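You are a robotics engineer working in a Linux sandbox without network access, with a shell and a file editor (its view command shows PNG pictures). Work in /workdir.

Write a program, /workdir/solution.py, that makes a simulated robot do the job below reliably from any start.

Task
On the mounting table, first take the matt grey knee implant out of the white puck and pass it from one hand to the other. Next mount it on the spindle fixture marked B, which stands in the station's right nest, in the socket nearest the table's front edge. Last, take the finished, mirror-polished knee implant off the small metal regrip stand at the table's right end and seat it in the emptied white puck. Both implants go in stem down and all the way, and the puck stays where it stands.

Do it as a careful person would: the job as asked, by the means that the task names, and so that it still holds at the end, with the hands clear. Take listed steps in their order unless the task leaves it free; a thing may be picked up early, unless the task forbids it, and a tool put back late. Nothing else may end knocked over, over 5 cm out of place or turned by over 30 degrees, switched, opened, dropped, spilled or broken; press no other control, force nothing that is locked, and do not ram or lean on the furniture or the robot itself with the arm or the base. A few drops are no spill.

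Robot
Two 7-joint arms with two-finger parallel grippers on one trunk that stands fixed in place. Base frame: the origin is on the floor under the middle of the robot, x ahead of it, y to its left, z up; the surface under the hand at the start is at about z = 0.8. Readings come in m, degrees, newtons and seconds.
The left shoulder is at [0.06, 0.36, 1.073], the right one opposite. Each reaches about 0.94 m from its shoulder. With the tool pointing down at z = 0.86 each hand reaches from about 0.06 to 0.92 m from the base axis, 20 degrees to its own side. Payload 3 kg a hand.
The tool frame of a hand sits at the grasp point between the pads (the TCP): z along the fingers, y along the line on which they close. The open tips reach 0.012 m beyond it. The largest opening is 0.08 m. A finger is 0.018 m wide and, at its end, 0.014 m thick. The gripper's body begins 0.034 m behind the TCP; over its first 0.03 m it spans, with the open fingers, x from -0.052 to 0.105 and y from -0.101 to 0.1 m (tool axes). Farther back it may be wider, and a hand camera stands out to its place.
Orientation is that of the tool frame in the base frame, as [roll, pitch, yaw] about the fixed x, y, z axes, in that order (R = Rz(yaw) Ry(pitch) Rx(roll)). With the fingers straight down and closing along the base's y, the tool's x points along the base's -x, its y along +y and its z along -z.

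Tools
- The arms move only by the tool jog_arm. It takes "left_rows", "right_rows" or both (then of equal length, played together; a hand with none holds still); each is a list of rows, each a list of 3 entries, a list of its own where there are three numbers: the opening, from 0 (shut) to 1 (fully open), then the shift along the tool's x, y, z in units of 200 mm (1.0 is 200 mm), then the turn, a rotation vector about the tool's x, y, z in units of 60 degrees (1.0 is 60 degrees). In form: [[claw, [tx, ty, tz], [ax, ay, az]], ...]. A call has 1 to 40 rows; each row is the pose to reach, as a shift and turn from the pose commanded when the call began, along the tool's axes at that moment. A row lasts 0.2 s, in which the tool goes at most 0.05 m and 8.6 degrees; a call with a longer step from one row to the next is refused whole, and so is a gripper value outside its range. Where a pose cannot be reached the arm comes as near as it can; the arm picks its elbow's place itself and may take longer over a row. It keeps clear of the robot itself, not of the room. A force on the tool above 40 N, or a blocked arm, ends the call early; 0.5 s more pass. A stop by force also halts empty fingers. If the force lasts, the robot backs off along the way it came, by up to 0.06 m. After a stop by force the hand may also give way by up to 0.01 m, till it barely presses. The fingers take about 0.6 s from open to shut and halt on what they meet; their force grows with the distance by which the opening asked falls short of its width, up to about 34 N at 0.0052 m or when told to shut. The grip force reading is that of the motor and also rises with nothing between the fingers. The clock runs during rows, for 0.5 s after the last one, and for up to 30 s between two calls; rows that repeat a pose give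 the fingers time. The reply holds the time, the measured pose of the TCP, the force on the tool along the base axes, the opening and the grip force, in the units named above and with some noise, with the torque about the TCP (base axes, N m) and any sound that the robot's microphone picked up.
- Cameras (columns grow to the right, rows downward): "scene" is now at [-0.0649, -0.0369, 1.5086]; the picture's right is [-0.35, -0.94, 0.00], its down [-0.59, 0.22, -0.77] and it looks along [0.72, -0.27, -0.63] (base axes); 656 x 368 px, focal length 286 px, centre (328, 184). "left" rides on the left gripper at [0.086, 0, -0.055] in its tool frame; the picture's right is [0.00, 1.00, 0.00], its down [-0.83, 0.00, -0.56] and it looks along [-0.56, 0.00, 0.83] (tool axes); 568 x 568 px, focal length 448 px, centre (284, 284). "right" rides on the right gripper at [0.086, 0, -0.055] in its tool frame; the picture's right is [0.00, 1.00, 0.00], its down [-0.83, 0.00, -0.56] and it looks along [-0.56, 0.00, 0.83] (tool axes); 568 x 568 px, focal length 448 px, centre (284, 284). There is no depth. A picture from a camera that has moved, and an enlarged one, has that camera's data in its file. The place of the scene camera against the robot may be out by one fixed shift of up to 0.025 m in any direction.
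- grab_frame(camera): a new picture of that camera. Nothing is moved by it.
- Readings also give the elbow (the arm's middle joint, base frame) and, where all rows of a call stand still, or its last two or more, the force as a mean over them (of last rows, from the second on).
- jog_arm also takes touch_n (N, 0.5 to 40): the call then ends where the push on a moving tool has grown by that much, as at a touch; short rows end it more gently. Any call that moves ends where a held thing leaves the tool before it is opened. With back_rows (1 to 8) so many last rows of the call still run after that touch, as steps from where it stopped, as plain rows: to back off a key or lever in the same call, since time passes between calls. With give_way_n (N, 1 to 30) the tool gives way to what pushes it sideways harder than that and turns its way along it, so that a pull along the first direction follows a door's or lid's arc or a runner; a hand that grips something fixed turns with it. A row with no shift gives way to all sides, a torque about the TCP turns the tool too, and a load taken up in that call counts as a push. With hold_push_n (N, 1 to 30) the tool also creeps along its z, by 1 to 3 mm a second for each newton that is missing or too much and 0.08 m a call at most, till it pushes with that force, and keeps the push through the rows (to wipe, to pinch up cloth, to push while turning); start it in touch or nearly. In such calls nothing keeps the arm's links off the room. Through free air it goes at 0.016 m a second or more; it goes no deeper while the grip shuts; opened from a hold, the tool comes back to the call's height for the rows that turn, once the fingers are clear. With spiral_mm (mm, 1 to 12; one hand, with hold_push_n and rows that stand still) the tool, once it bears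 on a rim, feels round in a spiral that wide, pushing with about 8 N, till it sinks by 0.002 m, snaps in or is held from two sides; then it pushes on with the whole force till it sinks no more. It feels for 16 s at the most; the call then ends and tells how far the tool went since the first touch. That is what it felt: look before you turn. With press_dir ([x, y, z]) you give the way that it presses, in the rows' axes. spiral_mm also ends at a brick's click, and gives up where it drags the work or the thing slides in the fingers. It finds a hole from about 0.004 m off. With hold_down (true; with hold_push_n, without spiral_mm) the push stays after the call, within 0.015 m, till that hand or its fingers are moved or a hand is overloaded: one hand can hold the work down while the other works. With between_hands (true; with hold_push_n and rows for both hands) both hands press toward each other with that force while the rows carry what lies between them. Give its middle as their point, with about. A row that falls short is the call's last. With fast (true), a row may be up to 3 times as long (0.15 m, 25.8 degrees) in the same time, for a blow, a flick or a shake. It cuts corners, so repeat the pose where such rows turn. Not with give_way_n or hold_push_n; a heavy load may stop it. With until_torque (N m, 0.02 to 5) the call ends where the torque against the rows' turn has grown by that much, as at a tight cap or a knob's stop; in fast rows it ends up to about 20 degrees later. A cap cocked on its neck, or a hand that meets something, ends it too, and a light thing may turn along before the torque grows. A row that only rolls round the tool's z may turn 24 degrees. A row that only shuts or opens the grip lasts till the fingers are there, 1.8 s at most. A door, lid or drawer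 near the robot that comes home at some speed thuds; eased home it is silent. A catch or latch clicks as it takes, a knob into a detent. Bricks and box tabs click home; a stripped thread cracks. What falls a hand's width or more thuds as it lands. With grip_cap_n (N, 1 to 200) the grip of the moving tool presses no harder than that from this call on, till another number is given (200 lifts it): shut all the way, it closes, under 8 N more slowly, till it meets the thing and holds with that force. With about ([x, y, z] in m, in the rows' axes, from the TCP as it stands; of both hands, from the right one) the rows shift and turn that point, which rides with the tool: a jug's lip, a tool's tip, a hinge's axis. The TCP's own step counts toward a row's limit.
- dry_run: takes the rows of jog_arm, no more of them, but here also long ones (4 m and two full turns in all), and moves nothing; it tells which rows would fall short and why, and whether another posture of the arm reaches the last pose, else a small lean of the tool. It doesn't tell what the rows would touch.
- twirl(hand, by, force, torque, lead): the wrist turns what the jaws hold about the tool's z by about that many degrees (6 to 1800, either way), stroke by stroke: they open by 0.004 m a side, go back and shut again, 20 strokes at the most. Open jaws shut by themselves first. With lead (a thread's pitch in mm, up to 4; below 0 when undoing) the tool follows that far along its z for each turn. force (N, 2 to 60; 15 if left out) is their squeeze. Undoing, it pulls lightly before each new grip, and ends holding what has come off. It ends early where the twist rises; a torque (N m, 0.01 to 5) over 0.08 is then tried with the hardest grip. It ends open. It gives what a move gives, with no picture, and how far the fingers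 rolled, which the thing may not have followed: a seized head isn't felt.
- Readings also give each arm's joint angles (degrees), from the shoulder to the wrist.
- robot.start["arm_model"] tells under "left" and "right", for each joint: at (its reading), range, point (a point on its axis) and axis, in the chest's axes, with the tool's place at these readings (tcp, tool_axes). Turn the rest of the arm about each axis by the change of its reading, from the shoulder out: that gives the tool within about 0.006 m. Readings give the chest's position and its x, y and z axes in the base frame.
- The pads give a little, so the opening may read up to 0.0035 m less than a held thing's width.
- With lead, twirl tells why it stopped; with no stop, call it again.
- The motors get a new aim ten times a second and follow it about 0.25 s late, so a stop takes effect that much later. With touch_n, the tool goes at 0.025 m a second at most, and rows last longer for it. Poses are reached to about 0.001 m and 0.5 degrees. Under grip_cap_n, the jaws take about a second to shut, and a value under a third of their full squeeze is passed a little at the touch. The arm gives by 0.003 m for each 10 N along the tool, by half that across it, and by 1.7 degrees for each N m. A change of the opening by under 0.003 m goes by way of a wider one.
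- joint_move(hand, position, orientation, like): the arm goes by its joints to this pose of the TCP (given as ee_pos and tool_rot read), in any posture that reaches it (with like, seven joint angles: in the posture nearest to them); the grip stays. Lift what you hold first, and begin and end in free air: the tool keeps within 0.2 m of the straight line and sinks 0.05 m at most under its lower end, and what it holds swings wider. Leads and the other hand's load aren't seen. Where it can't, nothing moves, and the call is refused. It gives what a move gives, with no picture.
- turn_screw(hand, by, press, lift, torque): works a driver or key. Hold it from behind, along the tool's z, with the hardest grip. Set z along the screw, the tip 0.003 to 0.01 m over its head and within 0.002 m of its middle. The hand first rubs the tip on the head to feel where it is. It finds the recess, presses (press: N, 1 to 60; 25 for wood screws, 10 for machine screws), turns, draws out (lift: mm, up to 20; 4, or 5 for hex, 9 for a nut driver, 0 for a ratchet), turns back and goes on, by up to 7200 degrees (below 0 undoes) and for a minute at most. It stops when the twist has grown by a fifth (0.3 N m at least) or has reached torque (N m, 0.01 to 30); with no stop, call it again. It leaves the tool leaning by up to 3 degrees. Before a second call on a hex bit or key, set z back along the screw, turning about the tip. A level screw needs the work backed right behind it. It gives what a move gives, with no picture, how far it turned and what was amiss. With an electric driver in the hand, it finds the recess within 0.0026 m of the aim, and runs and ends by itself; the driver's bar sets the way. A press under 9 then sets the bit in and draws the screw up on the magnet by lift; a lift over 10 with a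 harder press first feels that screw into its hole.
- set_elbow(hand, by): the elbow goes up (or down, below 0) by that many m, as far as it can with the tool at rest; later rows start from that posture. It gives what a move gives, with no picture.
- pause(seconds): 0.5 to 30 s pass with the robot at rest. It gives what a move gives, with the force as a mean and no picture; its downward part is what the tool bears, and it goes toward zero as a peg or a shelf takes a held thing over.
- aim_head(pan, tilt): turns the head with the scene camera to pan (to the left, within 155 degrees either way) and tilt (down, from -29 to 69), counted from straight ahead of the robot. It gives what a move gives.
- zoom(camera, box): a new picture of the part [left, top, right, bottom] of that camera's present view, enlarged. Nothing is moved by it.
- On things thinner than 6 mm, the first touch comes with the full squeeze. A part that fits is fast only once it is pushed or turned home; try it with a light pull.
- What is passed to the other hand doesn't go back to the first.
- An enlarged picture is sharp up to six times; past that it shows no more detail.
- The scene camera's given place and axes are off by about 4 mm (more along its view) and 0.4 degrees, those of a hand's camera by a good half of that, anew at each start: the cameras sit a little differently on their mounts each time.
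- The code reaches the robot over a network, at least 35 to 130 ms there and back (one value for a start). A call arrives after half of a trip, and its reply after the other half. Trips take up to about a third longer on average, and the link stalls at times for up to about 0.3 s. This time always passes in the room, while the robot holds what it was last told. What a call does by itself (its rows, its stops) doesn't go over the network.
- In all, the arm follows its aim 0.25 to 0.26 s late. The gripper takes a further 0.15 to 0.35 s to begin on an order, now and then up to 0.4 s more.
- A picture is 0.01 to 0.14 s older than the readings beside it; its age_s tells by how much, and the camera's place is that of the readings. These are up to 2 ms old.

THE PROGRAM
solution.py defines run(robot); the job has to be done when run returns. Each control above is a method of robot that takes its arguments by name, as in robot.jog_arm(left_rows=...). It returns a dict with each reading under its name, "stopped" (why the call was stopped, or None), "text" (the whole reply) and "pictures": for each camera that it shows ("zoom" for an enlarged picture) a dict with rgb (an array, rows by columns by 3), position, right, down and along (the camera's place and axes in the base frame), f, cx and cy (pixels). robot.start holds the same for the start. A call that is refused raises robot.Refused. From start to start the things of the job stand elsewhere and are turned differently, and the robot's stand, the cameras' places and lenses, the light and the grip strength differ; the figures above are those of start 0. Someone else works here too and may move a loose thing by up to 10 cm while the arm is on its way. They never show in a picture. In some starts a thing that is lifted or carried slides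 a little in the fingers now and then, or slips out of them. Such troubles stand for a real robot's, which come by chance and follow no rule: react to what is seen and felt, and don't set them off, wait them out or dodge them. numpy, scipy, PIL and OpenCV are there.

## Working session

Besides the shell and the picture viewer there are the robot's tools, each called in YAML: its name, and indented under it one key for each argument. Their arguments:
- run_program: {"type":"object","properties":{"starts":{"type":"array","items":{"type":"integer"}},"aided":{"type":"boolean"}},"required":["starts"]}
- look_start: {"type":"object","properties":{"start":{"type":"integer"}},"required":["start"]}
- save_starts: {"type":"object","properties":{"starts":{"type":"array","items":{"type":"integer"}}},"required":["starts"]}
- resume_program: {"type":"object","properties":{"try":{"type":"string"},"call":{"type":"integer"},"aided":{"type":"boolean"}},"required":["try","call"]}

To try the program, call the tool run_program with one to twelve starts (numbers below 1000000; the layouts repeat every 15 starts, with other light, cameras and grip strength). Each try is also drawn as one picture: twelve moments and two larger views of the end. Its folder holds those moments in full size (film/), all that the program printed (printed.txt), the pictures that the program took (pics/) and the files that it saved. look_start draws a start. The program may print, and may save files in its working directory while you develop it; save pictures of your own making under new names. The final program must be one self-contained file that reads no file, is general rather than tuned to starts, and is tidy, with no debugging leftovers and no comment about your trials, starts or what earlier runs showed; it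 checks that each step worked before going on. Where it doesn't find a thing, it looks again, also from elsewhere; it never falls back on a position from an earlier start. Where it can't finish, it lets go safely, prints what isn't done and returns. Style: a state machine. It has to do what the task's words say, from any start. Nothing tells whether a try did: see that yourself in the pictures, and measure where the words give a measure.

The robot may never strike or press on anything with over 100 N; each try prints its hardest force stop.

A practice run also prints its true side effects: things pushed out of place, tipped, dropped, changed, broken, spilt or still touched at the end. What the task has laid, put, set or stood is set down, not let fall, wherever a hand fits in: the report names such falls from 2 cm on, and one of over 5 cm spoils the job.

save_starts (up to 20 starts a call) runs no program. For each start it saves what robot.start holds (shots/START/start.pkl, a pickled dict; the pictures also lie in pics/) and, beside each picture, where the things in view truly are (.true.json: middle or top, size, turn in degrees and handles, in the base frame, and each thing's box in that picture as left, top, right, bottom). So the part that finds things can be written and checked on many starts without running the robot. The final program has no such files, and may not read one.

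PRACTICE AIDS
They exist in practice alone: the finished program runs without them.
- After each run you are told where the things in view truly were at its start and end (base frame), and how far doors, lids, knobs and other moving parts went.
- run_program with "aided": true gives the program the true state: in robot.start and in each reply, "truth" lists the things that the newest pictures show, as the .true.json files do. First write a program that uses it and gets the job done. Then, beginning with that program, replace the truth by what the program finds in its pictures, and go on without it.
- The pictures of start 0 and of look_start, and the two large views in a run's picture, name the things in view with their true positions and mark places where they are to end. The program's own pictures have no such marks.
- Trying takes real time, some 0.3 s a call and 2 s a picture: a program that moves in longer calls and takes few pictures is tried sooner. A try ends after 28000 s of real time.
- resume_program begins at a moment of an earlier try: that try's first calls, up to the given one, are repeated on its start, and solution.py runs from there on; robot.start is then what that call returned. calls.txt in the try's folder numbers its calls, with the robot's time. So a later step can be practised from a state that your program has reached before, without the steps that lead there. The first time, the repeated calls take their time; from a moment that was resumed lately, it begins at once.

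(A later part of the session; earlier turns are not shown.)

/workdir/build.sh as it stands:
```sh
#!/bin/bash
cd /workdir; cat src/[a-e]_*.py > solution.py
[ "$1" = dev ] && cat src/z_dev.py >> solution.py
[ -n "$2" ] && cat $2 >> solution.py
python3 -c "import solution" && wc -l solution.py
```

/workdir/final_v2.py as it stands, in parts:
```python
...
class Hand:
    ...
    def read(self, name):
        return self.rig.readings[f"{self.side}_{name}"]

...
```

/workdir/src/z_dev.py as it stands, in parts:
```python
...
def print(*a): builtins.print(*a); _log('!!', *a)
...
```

View /workdir/tmp/a.png

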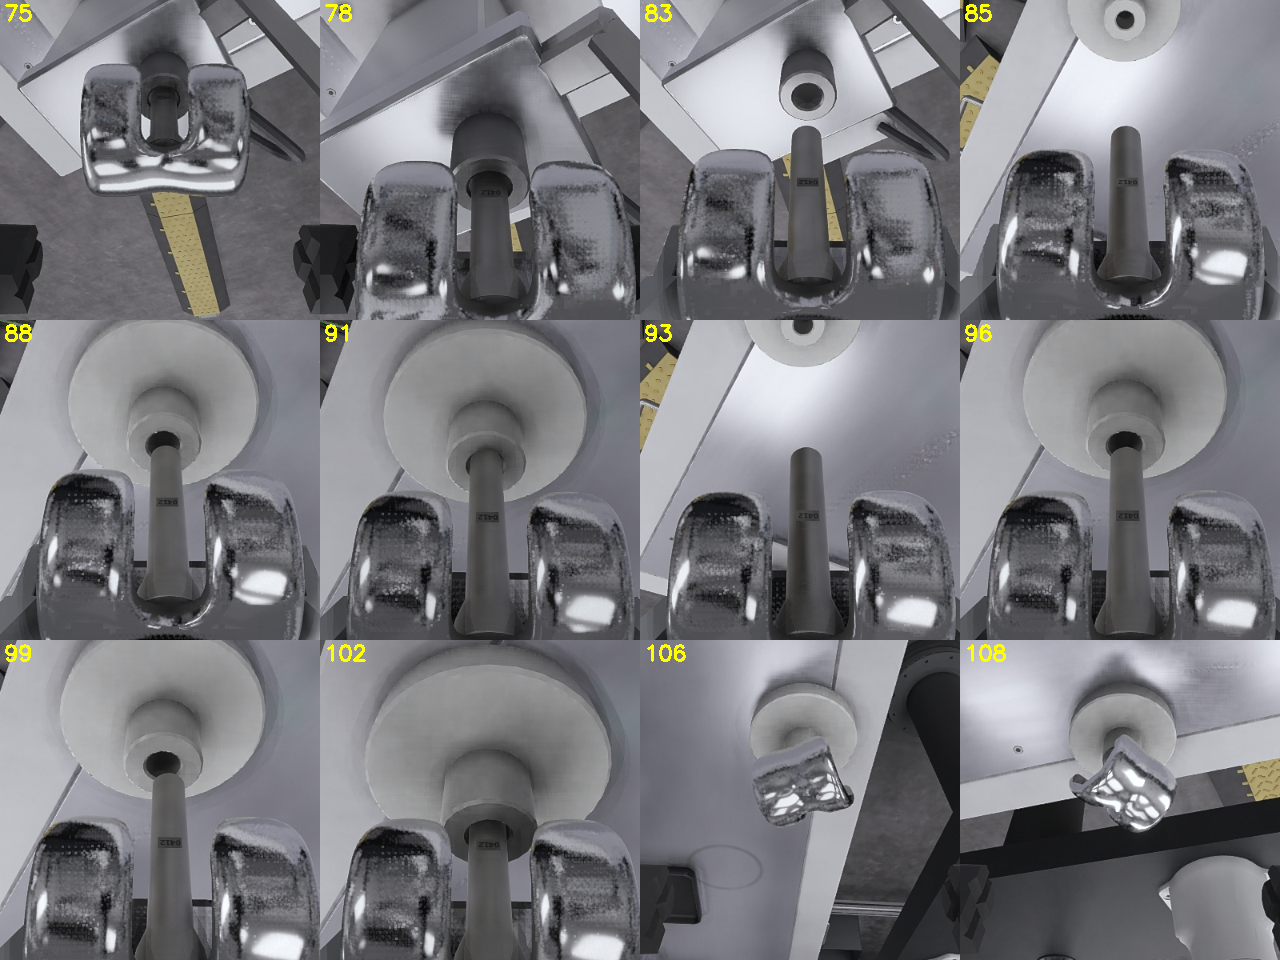

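run_program:
  starts: [4020,15331,27482,60603,88894,140405,262626,375757,481478,590019,700030,811121]

```text
start 4020: the program ran to its end; ended at 225 s after 106 calls; force stops 0; side effects: none; picture: runs/078_start4020/film.png
truly, at the start (base frame, m): matt knee implant middle [0.53, -0.3, 0.859], turned -90.0 degrees; fixture B socket 1 top [0.845, -0.01, 1.03], turned -110.0 degrees; polished knee implant middle [0.695, -0.65, 1.029], turned -30.0 degrees; white puck socket top [0.53, -0.3, 0.82], turned -90.0 degrees; spindle fixture middle [0.9, -0.01, 1.19], turned -90.0 degrees
truly, at the end (base frame, m): matt knee implant middle [0.845, -0.009, 1.069], turned -96.0 degrees; fixture B socket 1 top [0.845, -0.01, 1.03], turned -110.0 degrees; polished knee implant middle [0.531, -0.3, 0.859], turned 30.0 degrees; white puck socket top [0.53, -0.3, 0.82], turned -90.0 degrees; catch tray middle [0.695, -0.02, 0.807], turned -90.0 degrees; right turning nest middle [0.9, -0.01, 0.959], turned to 0.0 degrees (shut 0.0, open 360.0); spindle fixture middle [0.9, -0.01, 1.19], turned -90.0 degrees; left turning nest middle [0.9, 0.31, 0.959], turned to 0.0 degrees (shut 0.0, open 360.0); spindle fixture middle [0.9, 0.31, 1.19], turned -90.0 degrees; middle table drawer middle [0.62, 0.257, 0.665], slid to 0.0 (shut 0.0, open 0.38)
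truly, parts that move: right turning nest turns from 0 (shut) to 360 (open) degrees: -0 at the start, -0 to -0 on the way, 0 at the end; left turning nest turns from 0 (shut) to 360 (open) degrees: 0 at the start, 0 to 0 on the way, 0 at the end; middle table drawer slides from 0 (shut) to 380 (open) mm: 0 at the start, 0 to 0 on the way, 0 at the end; right table drawer slides from 0 (shut) to 380 (open) mm: 0 at the start, 0 to 0 on the way, 0 at the end
The job is done.

start 15331: the program ran to its end; ended at 208 s after 94 calls; force stops 0; side effects: none; picture: runs/078_start15331/film.png
truly, at the start (base frame, m): matt knee implant middle [0.465, -0.3, 0.859], turned -90.0 degrees; fixture B socket 1 top [0.795, -0.01, 1.03], turned -110.0 degrees; polished knee implant middle [0.645, -0.65, 1.029], turned -30.0 degrees; white puck socket top [0.465, -0.3, 0.82], turned -90.0 degrees; spindle fixture middle [0.85, -0.01, 1.19], turned -90.0 degrees
truly, at the end (base frame, m): matt knee implant middle [0.794, -0.01, 1.069], turned -96.0 degrees; fixture B socket 1 top [0.795, -0.01, 1.03], turned -110.0 degrees; polished knee implant middle [0.464, -0.3, 0.859], turned 31.0 degrees; white puck socket top [0.465, -0.3, 0.82], turned -90.0 degrees; catch tray middle [0.63, -0.02, 0.807], turned -90.0 degrees; right turning nest middle [0.85, -0.01, 0.959], turned to 0.0 degrees (shut 0.0, open 360.0); spindle fixture middle [0.85, -0.01, 1.19], turned -90.0 degrees; left turning nest middle [0.85, 0.31, 0.959], turned to 0.0 degrees (shut 0.0, open 360.0); spindle fixture middle [0.85, 0.31, 1.19], turned -90.0 degrees; middle table drawer middle [0.57, 0.257, 0.665], slid to 0.0 (shut 0.0, open 0.38)
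truly, parts that move: right turning nest turns from 0 (shut) to 360 (open) degrees: -0 at the start, -0 to -0 on the way, 0 at the end; left turning nest turns from 0 (shut) to 360 (open) degrees: 0 at the start, 0 to 0 on the way, 0 at the end; middle table drawer slides from 0 (shut) to 380 (open) mm: 0 at the start, 0 to 0 on the way, 0 at the end; right table drawer slides from 0 (shut) to 380 (open) mm: 0 at the start, 0 to 0 on the way, 0 at the end
The job is done.

start 27482: the program ran to its end; ended at 208 s after 94 calls; force stops 0; side effects: none; picture: runs/078_start27482/film.png
truly, at the start (base frame, m): matt knee implant middle [0.578, -0.3, 0.859], turned -90.0 degrees; fixture B socket 1 top [0.795, -0.01, 1.03], turned -110.0 degrees; polished knee implant middle [0.645, -0.65, 1.029], turned -30.0 degrees; white puck socket top [0.578, -0.3, 0.82], turned -90.0 degrees
truly, at the end (base frame, m): matt knee implant middle [0.795, -0.01, 1.069], turned -100.0 degrees; fixture B socket 1 top [0.795, -0.01, 1.03], turned -110.0 degrees; polished knee implant middle [0.578, -0.3, 0.859], turned 30.0 degrees; white puck socket top [0.578, -0.3, 0.82], turned -90.0 degrees; right turning nest middle [0.85, -0.01, 0.959], turned to 0.0 degrees (shut 0.0, open 360.0); catch tray middle [0.743, -0.02, 0.807], turned -90.0 degrees; spindle fixture middle [0.85, -0.01, 1.19], turned -90.0 degrees; catch tray middle [0.743, 0.3, 0.807], turned -90.0 degrees; left turning nest middle [0.85, 0.31, 0.959], turned to 0.0 degrees (shut 0.0, open 360.0); spindle fixture middle [0.85, 0.31, 1.19], turned -90.0 degrees; middle table drawer middle [0.57, 0.257, 0.665], slid to 0.0 (shut 0.0, open 0.38)
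truly, parts that move: right turning nest turns from 0 (shut) to 360 (open) degrees: -0 at the start, -0 to -0 on the way, 0 at the end; left turning nest turns from 0 (shut) to 360 (open) degrees: 0 at the start, 0 to 0 on the way, 0 at the end; middle table drawer slides from 0 (shut) to 380 (open) mm: 0 at the start, 0 to 0 on the way, 0 at the end; right table drawer slides from 0 (shut) to 380 (open) mm: 0 at the start, 0 to 0 on the way, 0 at the end
The job is done.

start 60603: the program ran to its end; ended at 205 s after 94 calls; force stops 0; side effects: none; picture: runs/078_start60603/film.png
truly, at the start (base frame, m): matt knee implant middle [0.447, -0.3, 0.859], turned -90.0 degrees; fixture B socket 1 top [0.795, -0.01, 1.03], turned -110.0 degrees; polished knee implant middle [0.645, -0.65, 1.029], turned -30.0 degrees; white puck socket top [0.447, -0.3, 0.82], turned -90.0 degrees
truly, at the end (base frame, m): matt knee implant middle [0.795, -0.01, 1.069], turned -99.0 degrees; fixture B socket 1 top [0.795, -0.01, 1.03], turned -110.0 degrees; polished knee implant middle [0.448, -0.3, 0.859], turned 30.0 degrees; white puck socket top [0.447, -0.3, 0.82], turned -90.0 degrees; catch tray middle [0.612, -0.02, 0.807], turned -90.0 degrees; right turning nest middle [0.85, -0.01, 0.959], turned to 0.0 degrees (shut 0.0, open 360.0); spindle fixture middle [0.85, -0.01, 1.19], turned -90.0 degrees; left turning nest middle [0.85, 0.31, 0.959], turned to 0.0 degrees (shut 0.0, open 360.0); spindle fixture middle [0.85, 0.31, 1.19], turned -90.0 degrees; middle table drawer middle [0.57, 0.257, 0.665], slid to 0.0 (shut 0.0, open 0.38)
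truly, parts that move: right turning nest turns from 0 (shut) to 360 (open) degrees: -0 at the start, -0 to -0 on the way, 0 at the end; left turning nest turns from 0 (shut) to 360 (open) degrees: 0 at the start, 0 to 0 on the way, 0 at the end; middle table drawer slides from 0 (shut) to 380 (open) mm: 0 at the start, 0 to 0 on the way, 0 at the end; right table drawer slides from 0 (shut) to 380 (open) mm: 0 at the start, 0 to 0 on the way, 0 at the end
The job is done.

start 88894: the program ran to its end; ended at 248 s after 112 calls; force stops 0; side effects: none; picture: runs/078_start88894/film.png
truly, at the start (base frame, m): matt knee implant middle [0.452, -0.3, 0.859], turned -90.0 degrees; fixture B socket 1 top [0.795, -0.01, 1.03], turned -110.0 degrees; polished knee implant middle [0.645, -0.65, 1.029], turned -30.0 degrees; white puck socket top [0.452, -0.3, 0.82], turned -90.0 degrees
truly, at the end (base frame, m): matt knee implant middle [0.796, -0.01, 1.069], turned -100.0 degrees; fixture B socket 1 top [0.795, -0.01, 1.03], turned -110.0 degrees; polished knee implant middle [0.452, -0.3, 0.859], turned 30.0 degrees; white puck socket top [0.452, -0.3, 0.82], turned -90.0 degrees; catch tray middle [0.617, -0.02, 0.807], turned -90.0 degrees; right turning nest middle [0.85, -0.01, 0.959], turned to -0.0 degrees (shut 0.0, open 360.0); spindle fixture middle [0.85, -0.01, 1.19], turned -90.0 degrees; left turning nest middle [0.85, 0.31, 0.959], turned to 0.0 degrees (shut 0.0, open 360.0); spindle fixture middle [0.85, 0.31, 1.19], turned -90.0 degrees; middle table drawer middle [0.57, 0.257, 0.665], slid to 0.0 (shut 0.0, open 0.38)
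truly, parts that move: right turning nest turns from 0 (shut) to 360 (open) degrees: -0 at the start, -0 to -0 on the way, -0 at the end; left turning nest turns from 0 (shut) to 360 (open) degrees: 0 at the start, 0 to 0 on the way, 0 at the end; middle table drawer slides from 0 (shut) to 380 (open) mm: 0 at the start, 0 to 0 on the way, 0 at the end; right table drawer slides from 0 (shut) to 380 (open) mm: 0 at the start, 0 to 0 on the way, 0 at the end
The job is done.

start 140405: the program ran to its end; ended at 262 s after 119 calls; force stops 0; side effects: none; picture: runs/078_start140405/film.png
truly, at the start (base frame, m): matt knee implant middle [0.505, -0.3, 0.859], turned -90.0 degrees; fixture B socket 1 top [0.845, -0.01, 1.03], turned -110.0 degrees; polished knee implant middle [0.695, -0.65, 1.029], turned -30.0 degrees; white puck socket top [0.505, -0.3, 0.82], turned -90.0 degrees; spindle fixture middle [0.9, -0.01, 1.19], turned -90.0 degrees
truly, at the end (base frame, m): matt knee implant middle [0.845, -0.01, 1.069], turned -99.0 degrees; fixture B socket 1 top [0.845, -0.01, 1.03], turned -110.0 degrees; polished knee implant middle [0.504, -0.3, 0.859], turned 30.0 degrees; white puck socket top [0.505, -0.3, 0.82], turned -90.0 degrees; catch tray middle [0.67, -0.02, 0.807], turned -90.0 degrees; right turning nest middle [0.9, -0.01, 0.959], turned to 0.0 degrees (shut 0.0, open 360.0); spindle fixture middle [0.9, -0.01, 1.19], turned -90.0 degrees; left turning nest middle [0.9, 0.31, 0.959], turned to 0.0 degrees (shut 0.0, open 360.0); spindle fixture middle [0.9, 0.31, 1.19], turned -90.0 degrees; middle table drawer middle [0.62, 0.257, 0.665], slid to 0.0 (shut 0.0, open 0.38)
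truly, parts that move: right turning nest turns from 0 (shut) to 360 (open) degrees: -0 at the start, -0 to -0 on the way, 0 at the end; left turning nest turns from 0 (shut) to 360 (open) degrees: 0 at the start, 0 to 0 on the way, 0 at the end; middle table drawer slides from 0 (shut) to 380 (open) mm: 0 at the start, 0 to 0 on the way, 0 at the end; right table drawer slides from 0 (shut) to 380 (open) mm: 0 at the start, 0 to 0 on the way, 0 at the end
hook_polished: the fingers did not close round the polished implant
The job is done.

start 262626: the program ran to its end; ended at 239 s after 107 calls; force stops 0; side effects: none; picture: runs/078_start262626/film.png
truly, at the start (base frame, m): matt knee implant middle [0.552, -0.25, 0.859], turned -90.0 degrees; fixture B socket 1 top [0.745, 0.04, 1.03], turned -110.0 degrees; polished knee implant middle [0.595, -0.6, 1.029], turned -30.0 degrees; white puck socket top [0.552, -0.25, 0.82], turned -90.0 degrees; spindle fixture middle [0.8, 0.04, 1.19], turned -90.0 degrees
truly, at the end (base frame, m): matt knee implant middle [0.745, 0.04, 1.069], turned -86.0 degrees; fixture B socket 1 top [0.745, 0.04, 1.03], turned -110.0 degrees; polished knee implant middle [0.553, -0.25, 0.859], turned 30.0 degrees; white puck socket top [0.552, -0.25, 0.82], turned -90.0 degrees; right turning nest middle [0.8, 0.04, 0.959], turned to -0.0 degrees (shut 0.0, open 360.0); catch tray middle [0.717, 0.03, 0.807], turned -90.0 degrees; spindle fixture middle [0.8, 0.04, 1.19], turned -90.0 degrees; left turning nest middle [0.8, 0.36, 0.959], turned to 0.0 degrees (shut 0.0, open 360.0); catch tray middle [0.717, 0.35, 0.807], turned -90.0 degrees; spindle fixture middle [0.8, 0.36, 1.19], turned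 -90.0 degrees; middle table drawer middle [0.52, 0.307, 0.665], slid to 0.0 (shut 0.0, open 0.38); carrier puck middle [0.552, -0.25, 0.823], turned -90.0 degrees
truly, parts that move: right turning nest turns from 0 (shut) to 360 (open) degrees: -0 at the start, -0 to -0 on the way, -0 at the end; left turning nest turns from 0 (shut) to 360 (open) degrees: 0 at the start, 0 to 0 on the way, 0 at the end; middle table drawer slides from 0 (shut) to 380 (open) mm: 0 at the start, 0 to 0 on the way, 0 at the end; right table drawer slides from 0 (shut) to 380 (open) mm: 0 at the start, 0 to 0 on the way, 0 at the end
The job is done.

start 375757: the program ran to its end; ended at 225 s after 103 calls; force stops 0; side effects: none; picture: runs/078_start375757/film.png
truly, at the start (base frame, m): matt knee implant middle [0.536, -0.25, 0.859], turned -90.0 degrees; fixture B socket 1 top [0.845, 0.04, 1.03], turned -110.0 degrees; polished knee implant middle [0.695, -0.6, 1.029], turned -30.0 degrees; white puck socket top [0.536, -0.25, 0.82], turned -90.0 degrees
truly, at the end (base frame, m): matt knee implant middle [0.844, 0.039, 1.069], turned -96.0 degrees; fixture B socket 1 top [0.845, 0.04, 1.03], turned -110.0 degrees; polished knee implant middle [0.537, -0.251, 0.859], turned 30.0 degrees; white puck socket top [0.536, -0.251, 0.82], turned -90.0 degrees; catch tray middle [0.701, 0.03, 0.807], turned -90.0 degrees; right turning nest middle [0.9, 0.04, 0.959], turned to -0.0 degrees (shut 0.0, open 360.0); spindle fixture middle [0.9, 0.04, 1.19], turned -90.0 degrees; catch tray middle [0.701, 0.35, 0.807], turned -90.0 degrees; left turning nest middle [0.9, 0.36, 0.959], turned to 0.0 degrees (shut 0.0, open 360.0); spindle fixture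 middle [0.9, 0.36, 1.19], turned -90.0 degrees; middle table drawer middle [0.62, 0.307, 0.665], slid to 0.0 (shut 0.0, open 0.38); carrier puck middle [0.536, -0.251, 0.823], turned -90.0 degrees
truly, parts that move: right turning nest turns from 0 (shut) to 360 (open) degrees: -0 at the start, -0 to -0 on the way, -0 at the end; left turning nest turns from 0 (shut) to 360 (open) degrees: 0 at the start, 0 to 0 on the way, 0 at the end; middle table drawer slides from 0 (shut) to 380 (open) mm: 0 at the start, 0 to 0 on the way, 0 at the end; right table drawer slides from 0 (shut) to 380 (open) mm: 0 at the start, 0 to 0 on the way, 0 at the end
The job is done.

start 481478: the program ran to its end; ended at 214 s after 98 calls; force stops 0; side effects: none; picture: runs/078_start481478/film.png
truly, at the start (base frame, m): matt knee implant middle [0.428, -0.35, 0.859], turned -90.0 degrees; fixture B socket 1 top [0.745, -0.06, 1.03], turned -110.0 degrees; polished knee implant middle [0.595, -0.7, 1.029], turned -30.0 degrees; white puck socket top [0.428, -0.35, 0.82], turned -90.0 degrees
truly, at the end (base frame, m): matt knee implant middle [0.745, -0.06, 1.069], turned -106.0 degrees; fixture B socket 1 top [0.745, -0.06, 1.03], turned -110.0 degrees; polished knee implant middle [0.429, -0.352, 0.859], turned 30.0 degrees; white puck socket top [0.428, -0.35, 0.82], turned -90.0 degrees; catch tray middle [0.593, -0.07, 0.807], turned -90.0 degrees; right turning nest middle [0.8, -0.06, 0.959], turned to 0.0 degrees (shut 0.0, open 360.0); spindle fixture middle [0.8, -0.06, 1.19], turned -90.0 degrees; left turning nest middle [0.8, 0.26, 0.959], turned to 0.0 degrees (shut 0.0, open 360.0); spindle fixture middle [0.8, 0.26, 1.19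], turned -90.0 degrees; middle table drawer middle [0.52, 0.207, 0.665], slid to 0.0 (shut 0.0, open 0.38)
truly, parts that move: right turning nest turns from 0 (shut) to 360 (open) degrees: -0 at the start, -0 to -0 on the way, 0 at the end; left turning nest turns from 0 (shut) to 360 (open) degrees: 0 at the start, 0 to 0 on the way, 0 at the end; middle table drawer slides from 0 (shut) to 380 (open) mm: 0 at the start, 0 to 0 on the way, 0 at the end; right table drawer slides from 0 (shut) to 380 (open) mm: 0 at the start, 0 to 0 on the way, 0 at the end
The job is done.

start 590019: the program ran to its end; ended at 209 s after 94 calls; force stops 0; side effects: none; picture: runs/078_start590019/film.png
truly, at the start (base frame, m): matt knee implant middle [0.411, -0.3, 0.859], turned -90.0 degrees; fixture B socket 1 top [0.745, -0.01, 1.03], turned -110.0 degrees; polished knee implant middle [0.578, -0.666, 1.029], turned 133.0 degrees; white puck socket top [0.411, -0.3, 0.82], turned -90.0 degrees; spindle fixture middle [0.8, -0.01, 1.19], turned -90.0 degrees
truly, at the end (base frame, m): matt knee implant middle [0.744, -0.01, 1.069], turned -94.0 degrees; fixture B socket 1 top [0.745, -0.01, 1.03], turned -110.0 degrees; polished knee implant middle [0.411, -0.3, 0.859], turned 29.0 degrees; white puck socket top [0.411, -0.3, 0.82], turned -90.0 degrees; catch tray middle [0.576, -0.02, 0.807], turned -90.0 degrees; right turning nest middle [0.8, -0.01, 0.959], turned to -0.0 degrees (shut 0.0, open 360.0); spindle fixture middle [0.8, -0.01, 1.19], turned -90.0 degrees; left turning nest middle [0.8, 0.31, 0.959], turned to 0.0 degrees (shut 0.0, open 360.0); spindle fixture middle [0.8, 0.31, 1.19], turned -90.0 degrees; middle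 table drawer middle [0.52, 0.257, 0.665], slid to 0.0 (shut 0.0, open 0.38)
truly, parts that move: right turning nest turns from 0 (shut) to 360 (open) degrees: -0 at the start, -0 to -0 on the way, -0 at the end; left turning nest turns from 0 (shut) to 360 (open) degrees: 0 at the start, 0 to 0 on the way, 0 at the end; middle table drawer slides from 0 (shut) to 380 (open) mm: 0 at the start, 0 to 0 on the way, 0 at the end; right table drawer slides from 0 (shut) to 380 (open) mm: 0 at the start, 0 to 0 on the way, 0 at the end
The job is done.

start 700030: the program ran to its end; ended at 213 s after 99 calls; force stops 0; side effects: none; picture: runs/078_start700030/film.png
truly, at the start (base frame, m): matt knee implant middle [0.593, -0.25, 0.859], turned -90.0 degrees; fixture B socket 1 top [0.795, 0.04, 1.03], turned -110.0 degrees; polished knee implant middle [0.645, -0.6, 1.029], turned -30.0 degrees; white puck socket top [0.593, -0.25, 0.82], turned -90.0 degrees; spindle fixture middle [0.85, 0.04, 1.19], turned -90.0 degrees
truly, at the end (base frame, m): matt knee implant middle [0.795, 0.039, 1.069], turned -100.0 degrees; fixture B socket 1 top [0.795, 0.04, 1.03], turned -110.0 degrees; polished knee implant middle [0.594, -0.249, 0.859], turned 30.0 degrees; white puck socket top [0.593, -0.249, 0.82], turned -90.0 degrees; right turning nest middle [0.85, 0.04, 0.959], turned to 0.0 degrees (shut 0.0, open 360.0); catch tray middle [0.758, 0.03, 0.807], turned -90.0 degrees; spindle fixture middle [0.85, 0.04, 1.19], turned -90.0 degrees; catch tray middle [0.758, 0.35, 0.807], turned -90.0 degrees; left turning nest middle [0.85, 0.36, 0.959], turned to 0.0 degrees (shut 0.0, open 360.0); spindle fixture middle [0.85, 0.36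, 1.19], turned -90.0 degrees; middle table drawer middle [0.57, 0.307, 0.665], slid to 0.0 (shut 0.0, open 0.38); carrier puck middle [0.593, -0.249, 0.823], turned -90.0 degrees
truly, parts that move: right turning nest turns from 0 (shut) to 360 (open) degrees: -0 at the start, -0 to -0 on the way, 0 at the end; left turning nest turns from 0 (shut) to 360 (open) degrees: 0 at the start, 0 to 0 on the way, 0 at the end; middle table drawer slides from 0 (shut) to 380 (open) mm: 0 at the start, 0 to 0 on the way, 0 at the end; right table drawer slides from 0 (shut) to 380 (open) mm: 0 at the start, 0 to 0 on the way, 0 at the end
The job is done.

start 811121: the program ran to its end; ended at 216 s after 102 calls; force stops 0; side effects: none; picture: runs/078_start811121/film.png
truly, at the start (base frame, m): matt knee implant middle [0.454, -0.3, 0.859], turned -90.0 degrees; fixture B socket 1 top [0.795, -0.01, 1.03], turned -110.0 degrees; polished knee implant middle [0.645, -0.65, 1.029], turned -30.0 degrees; white puck socket top [0.454, -0.3, 0.82], turned -90.0 degrees; spindle fixture middle [0.85, -0.01, 1.19], turned -90.0 degrees
truly, at the end (base frame, m): matt knee implant middle [0.795, -0.01, 1.069], turned -101.0 degrees; fixture B socket 1 top [0.795, -0.01, 1.03], turned -110.0 degrees; polished knee implant middle [0.456, -0.301, 0.859], turned 30.0 degrees; white puck socket top [0.455, -0.3, 0.82], turned -90.0 degrees; catch tray middle [0.619, -0.02, 0.807], turned -90.0 degrees; right turning nest middle [0.85, -0.01, 0.959], turned to -0.0 degrees (shut 0.0, open 360.0); spindle fixture middle [0.85, -0.01, 1.19], turned -90.0 degrees; left turning nest middle [0.85, 0.31, 0.959], turned to 0.0 degrees (shut 0.0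, open 360.0); spindle fixture middle [0.85, 0.31, 1.19], turned -90.0 degrees; middle table drawer middle [0.57, 0.257, 0.665], slid to 0.0 (shut 0.0, open 0.38)
truly, parts that move: right turning nest turns from 0 (shut) to 360 (open) degrees: -0 at the start, -0 to -0 on the way, -0 at the end; left turning nest turns from 0 (shut) to 360 (open) degrees: 0 at the start, 0 to 0 on the way, 0 at the end; middle table drawer slides from 0 (shut) to 380 (open) mm: 0 at the start, 0 to 0 on the way, 0 at the end; right table drawer slides from 0 (shut) to 380 (open) mm: 0 at the start, 0 to 0 on the way, 0 at the end
The job is done.
```

```bash
cd /workdir; tail -52 runs/078_start140405/calls.txt | tr '\n' ';'; ls runs/078_start140405; python3 - <<'EOF'
import glob,cv2,numpy as np
run='runs/078_start140405'
files=sorted(glob.glob(run+'/pics/*.png'))[3:];calls=[int(l.split()[0]) for l in open(run+'/calls.txt') if l.split()[-1] in('grab_frame','zoom')]
ims=[]
for c,f in list(zip(calls,files))[-18:-6]:
    im=cv2.imread(f)
    im=cv2.resize(im,(320,320));cv2.putText(im,str(c),(4,20),0,.7,(0,255,255),2);ims.append(im)
cv2.imwrite('tmp/a.png',np.vstack([np.hstack(ims[i:i+4]) for i in (0,4,8)]))
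EOF
cat resume.py
```

```text
68 131.6 s grab_frame;69 135.3 s jog_arm;70 135.4 s grab_frame;71 138.4 s jog_arm;72 138.5 s grab_frame;73 141.5 s jog_arm;74 141.6 s grab_frame;75 153.9 s jog_arm;76 153.9 s grab_frame;77 155.6 s jog_arm;78 158.4 s jog_arm;79 158.4 s grab_frame;80 161.2 s jog_arm;81 163.6 s jog_arm;82 169.1 s jog_arm;83 170.7 s jog_arm;84 172.5 s jog_arm;85 177.7 s jog_arm;86 178.7 s aim_head;87 178.8 s grab_frame;88 182.8 s jog_arm;89 182.8 s grab_frame;90 185.9 s jog_arm;91 185.9 s grab_frame;92 188.9 s jog_arm;93 189.0 s grab_frame;94 201.7 s jog_arm;95 201.8 s grab_frame;96 203.4 s jog_arm;97 206.2 s jog_arm;98 206.2 s grab_frame;99 207.7 s jog_arm;100 210.7 s jog_arm;101 212.5 s jog_arm;102 214.4 s jog_arm;103 217.3 s jog_arm;104 217.4 s grab_frame;105 222.7 s jog_arm;106 222.8 s grab_frame;107 225.9 s jog_arm;108 227.1 s jog_arm;109 227.1 s grab_frame;110 235.1 s jog_arm;111 239.2 s jog_arm;112 239.2 s grab_frame;113 241.3 s jog_arm;114 243.5 s jog_arm;115 249.7 s jog_arm;116 249.7 s grab_frame;117 253.4 s jog_arm;118 253.4 s grab_frame;119 262.5 s jog_arm;calls.txt
film
film.png
pics
printed.txt
solution.py
# resume.py try state 'python statements' -> tmp/extra.py: goes on from a recorded try with what it had measured
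import sys,pickle,numpy as np
run,call,body=sys.argv[1],int(sys.argv[2]),open(sys.argv[3]).read()
R=[r for r in pickle.load(open('runs/%s/fits.pkl'%run,'rb')) if int(r['views'][0][0][:3])<=call and r['pose']]
off={}
for r in pickle.load(open('runs/%s/fits.pkl'%run,'rb')):
    for i,o in r['views']:
        if r['model']!='pads' and i[4:] in('left','right'): off[i[4:]]=list(map(float,o))
last={r['model']:tuple(np.array(x).tolist() for x in r['pose']) for r in R}
open('tmp/extra.py','w').write('''
def run(robot):
    robot.start['pictures']={c:robot.grab_frame(camera=c)['pictures'][c] for c in ('left','right')}
    job=Job(robot);left,right=job.left,job.right
    P={k:Pose(np.array(p),np.array(R)) for k,(p,R) in %r.items()}
    for k,o in %r.items(): getattr(job,k).offset=np.array(o)
    job.puck=P.get('PUCK');job.fixture=P.get('FIXTURE');job.stand=P.get('STAND');job.implant=P.get('IMPLANT')
    job.socket=P.get('SOCKET') or (job.fixture and upright(min(job.fixture.place(SOCKETS), key=lambda p: p[0])))
'''%(last,off)+''.join('    '+l+'\n' for l in body.split('\n')))
```

View /workdir/tmp/a.png

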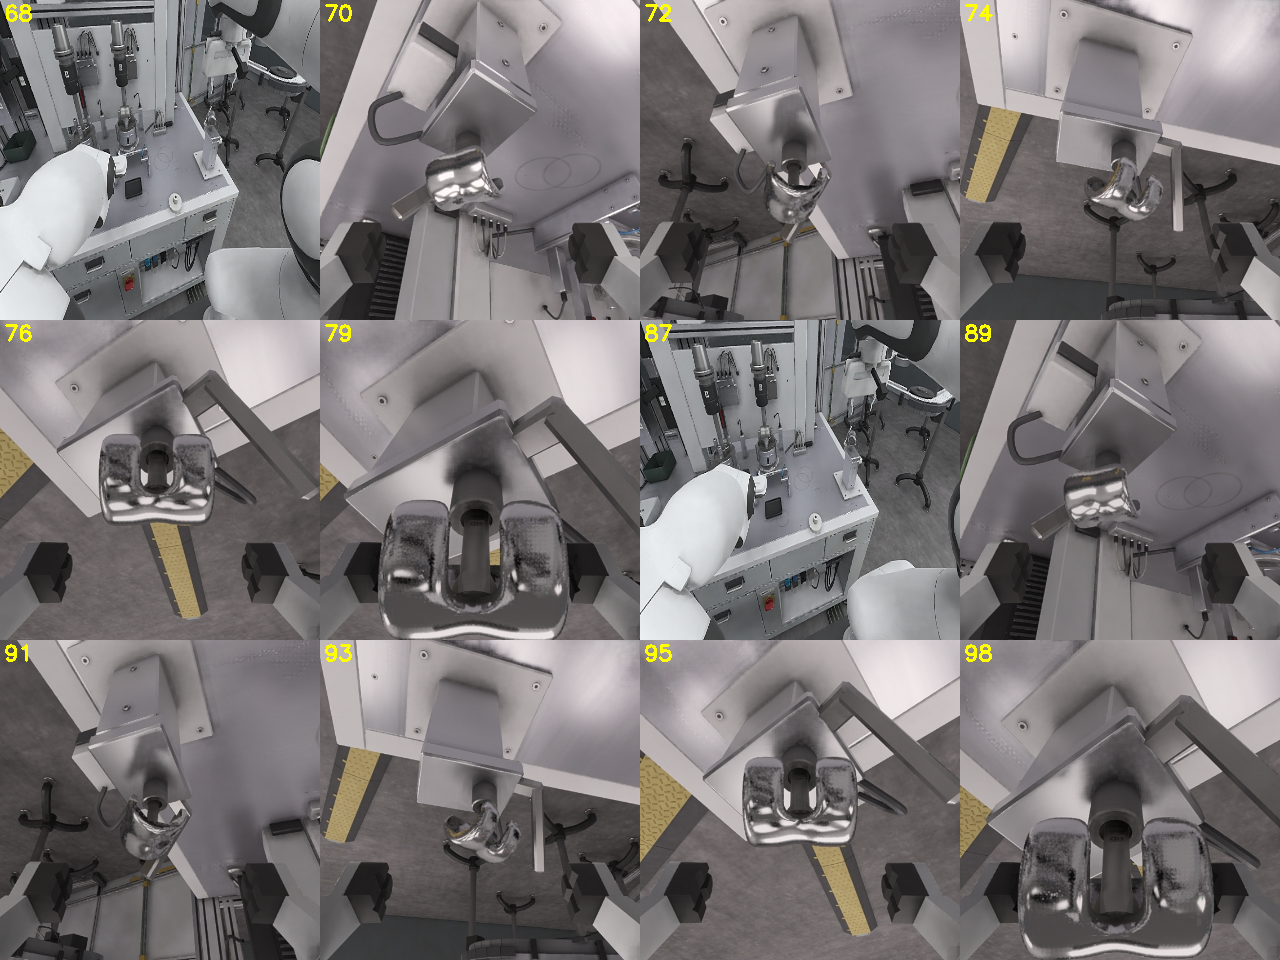

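```bash
cd /workdir; cat > solution.py <<'EOF'
def run(robot):
    print({k: v for k, v in robot.start.items() if k.startswith('right_') or k == 'stopped'})
    print([t for t in robot.grab_frame(camera='right').get('truth', []) if 'polished' in t['name']])
EOF
```

```text
(no output)
```

resume_program:
  try: "078_start140405"
  call: 82
  aided: true

```text
start 140405: the program ran to its end; ended at 166 s after 1 calls; force stops 0; side effects: polished is still touched; picture: runs/079_start140405/film.png
truly, at the start (base frame, m): matt knee implant middle [0.505, -0.3, 0.859], turned -90.0 degrees; fixture B socket 1 top [0.845, -0.01, 1.03], turned -110.0 degrees; polished knee implant middle [0.695, -0.65, 1.029], turned -30.0 degrees; white puck socket top [0.505, -0.3, 0.82], turned -90.0 degrees; spindle fixture middle [0.9, -0.01, 1.19], turned -90.0 degrees
truly, at the end (base frame, m): matt knee implant middle [0.845, -0.011, 1.069], turned -107.0 degrees; fixture B socket 1 top [0.845, -0.01, 1.03], turned -110.0 degrees; polished knee implant middle [0.696, -0.65, 1.033], turned -30.0 degrees; white puck socket top [0.505, -0.3, 0.82], turned -90.0 degrees; catch tray middle [0.67, -0.02, 0.807], turned -90.0 degrees; catch tray middle [0.67, 0.3, 0.807], turned -90.0 degrees; right turning nest middle [0.9, -0.01, 0.959], turned to -0.0 degrees (shut 0.0, open 360.0); spindle fixture middle [0.9, -0.01, 1.19], turned -90.0 degrees; left turning nest middle [0.9, 0.31, 0.959], turned to 0.0 degrees (shut 0.0, open 360.0); spindle fixture middle [0.9, 0.31, 1.19], turned -90.0 degrees; right table drawer middle [0.621, -0.568, 0.665], slid to 0.0 (shut 0.0, open 0.38); middle table drawer middle [0.62, 0.257, 0.665], slid to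 0.0 (shut 0.0, open 0.38)
truly, parts that move: right turning nest turns from 0 (shut) to 360 (open) degrees: -0 at the start, -0 to -0 on the way, -0 at the end; left turning nest turns from 0 (shut) to 360 (open) degrees: 0 at the start, 0 to 0 on the way, 0 at the end; middle table drawer slides from 0 (shut) to 380 (open) mm: 0 at the start, 0 to 0 on the way, 0 at the end; right table drawer slides from 0 (shut) to 380 (open) mm: 0 at the start, 0 to 0 on the way, 0 at the end
{'stopped': None, 'right_ee_pos': [0.6962, -0.6502, 1.0573], 'right_tool_rot': [179.7, -0.6, 60.1], 'right_wrist_force': [-0.9, 0.1, 0.1], 'right_mean force': [-0.37, 0.1, -0.77], 'right_moment': [0.01, 0.02, 0.0], 'right_finger_gap': 0.0457, 'right_finger_force': 5.8, 'right_joint angles': [-10.7, 28.9, -18.1, 81.4, 9.8, 70.8, 90.1], 'right_elbow': [0.2731, -0.4255, 1.3134]}
[{'name': 'polished knee implant', 'centre': [0.696, -0.65, 1.033], 'size': [0.06, 0.057, 0.078], 'yaw': -30.0, 'tilt': 0, 'foot_top_z': [0.994, 1.073]}]
```

```bash
cd /workdir; ./build.sh; cmp solution.py final_v2.py && echo same; ls runs | tail -2; ls runs/079*/pics | tail -4
```

```text
1148 solution.py
same
078_start88894
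079_start140405
104_right.json
104_right.png
```

```bash
cd /workdir; python3 - <<'EOF'
import ast,re
s=open('solution.py').read();t=ast.parse(s);names=set()
for n in ast.walk(t):
    if isinstance(n,(ast.FunctionDef,ast.ClassDef)): names.add(n.name)
    if isinstance(n,ast.Name) and isinstance(n.ctx,ast.Store): names.add(n.id)
    if isinstance(n,ast.alias): names.add(n.asname or n.name)
print('used once only:',[n for n in names if len(re.findall(r'\b%s\b'%n,s))<2 and not n.startswith('__')])
print([l.strip() for l in s.split('\n') if 'print(' in l])
EOF
cmp solution.py final_v2.py && echo clean
```

```text
used once only: []
['print(f"{state.__name__}: {trouble}")', 'print("Not done: " + "; ".join(self.undone) if self.undone else "The job is done.")']
clean
```

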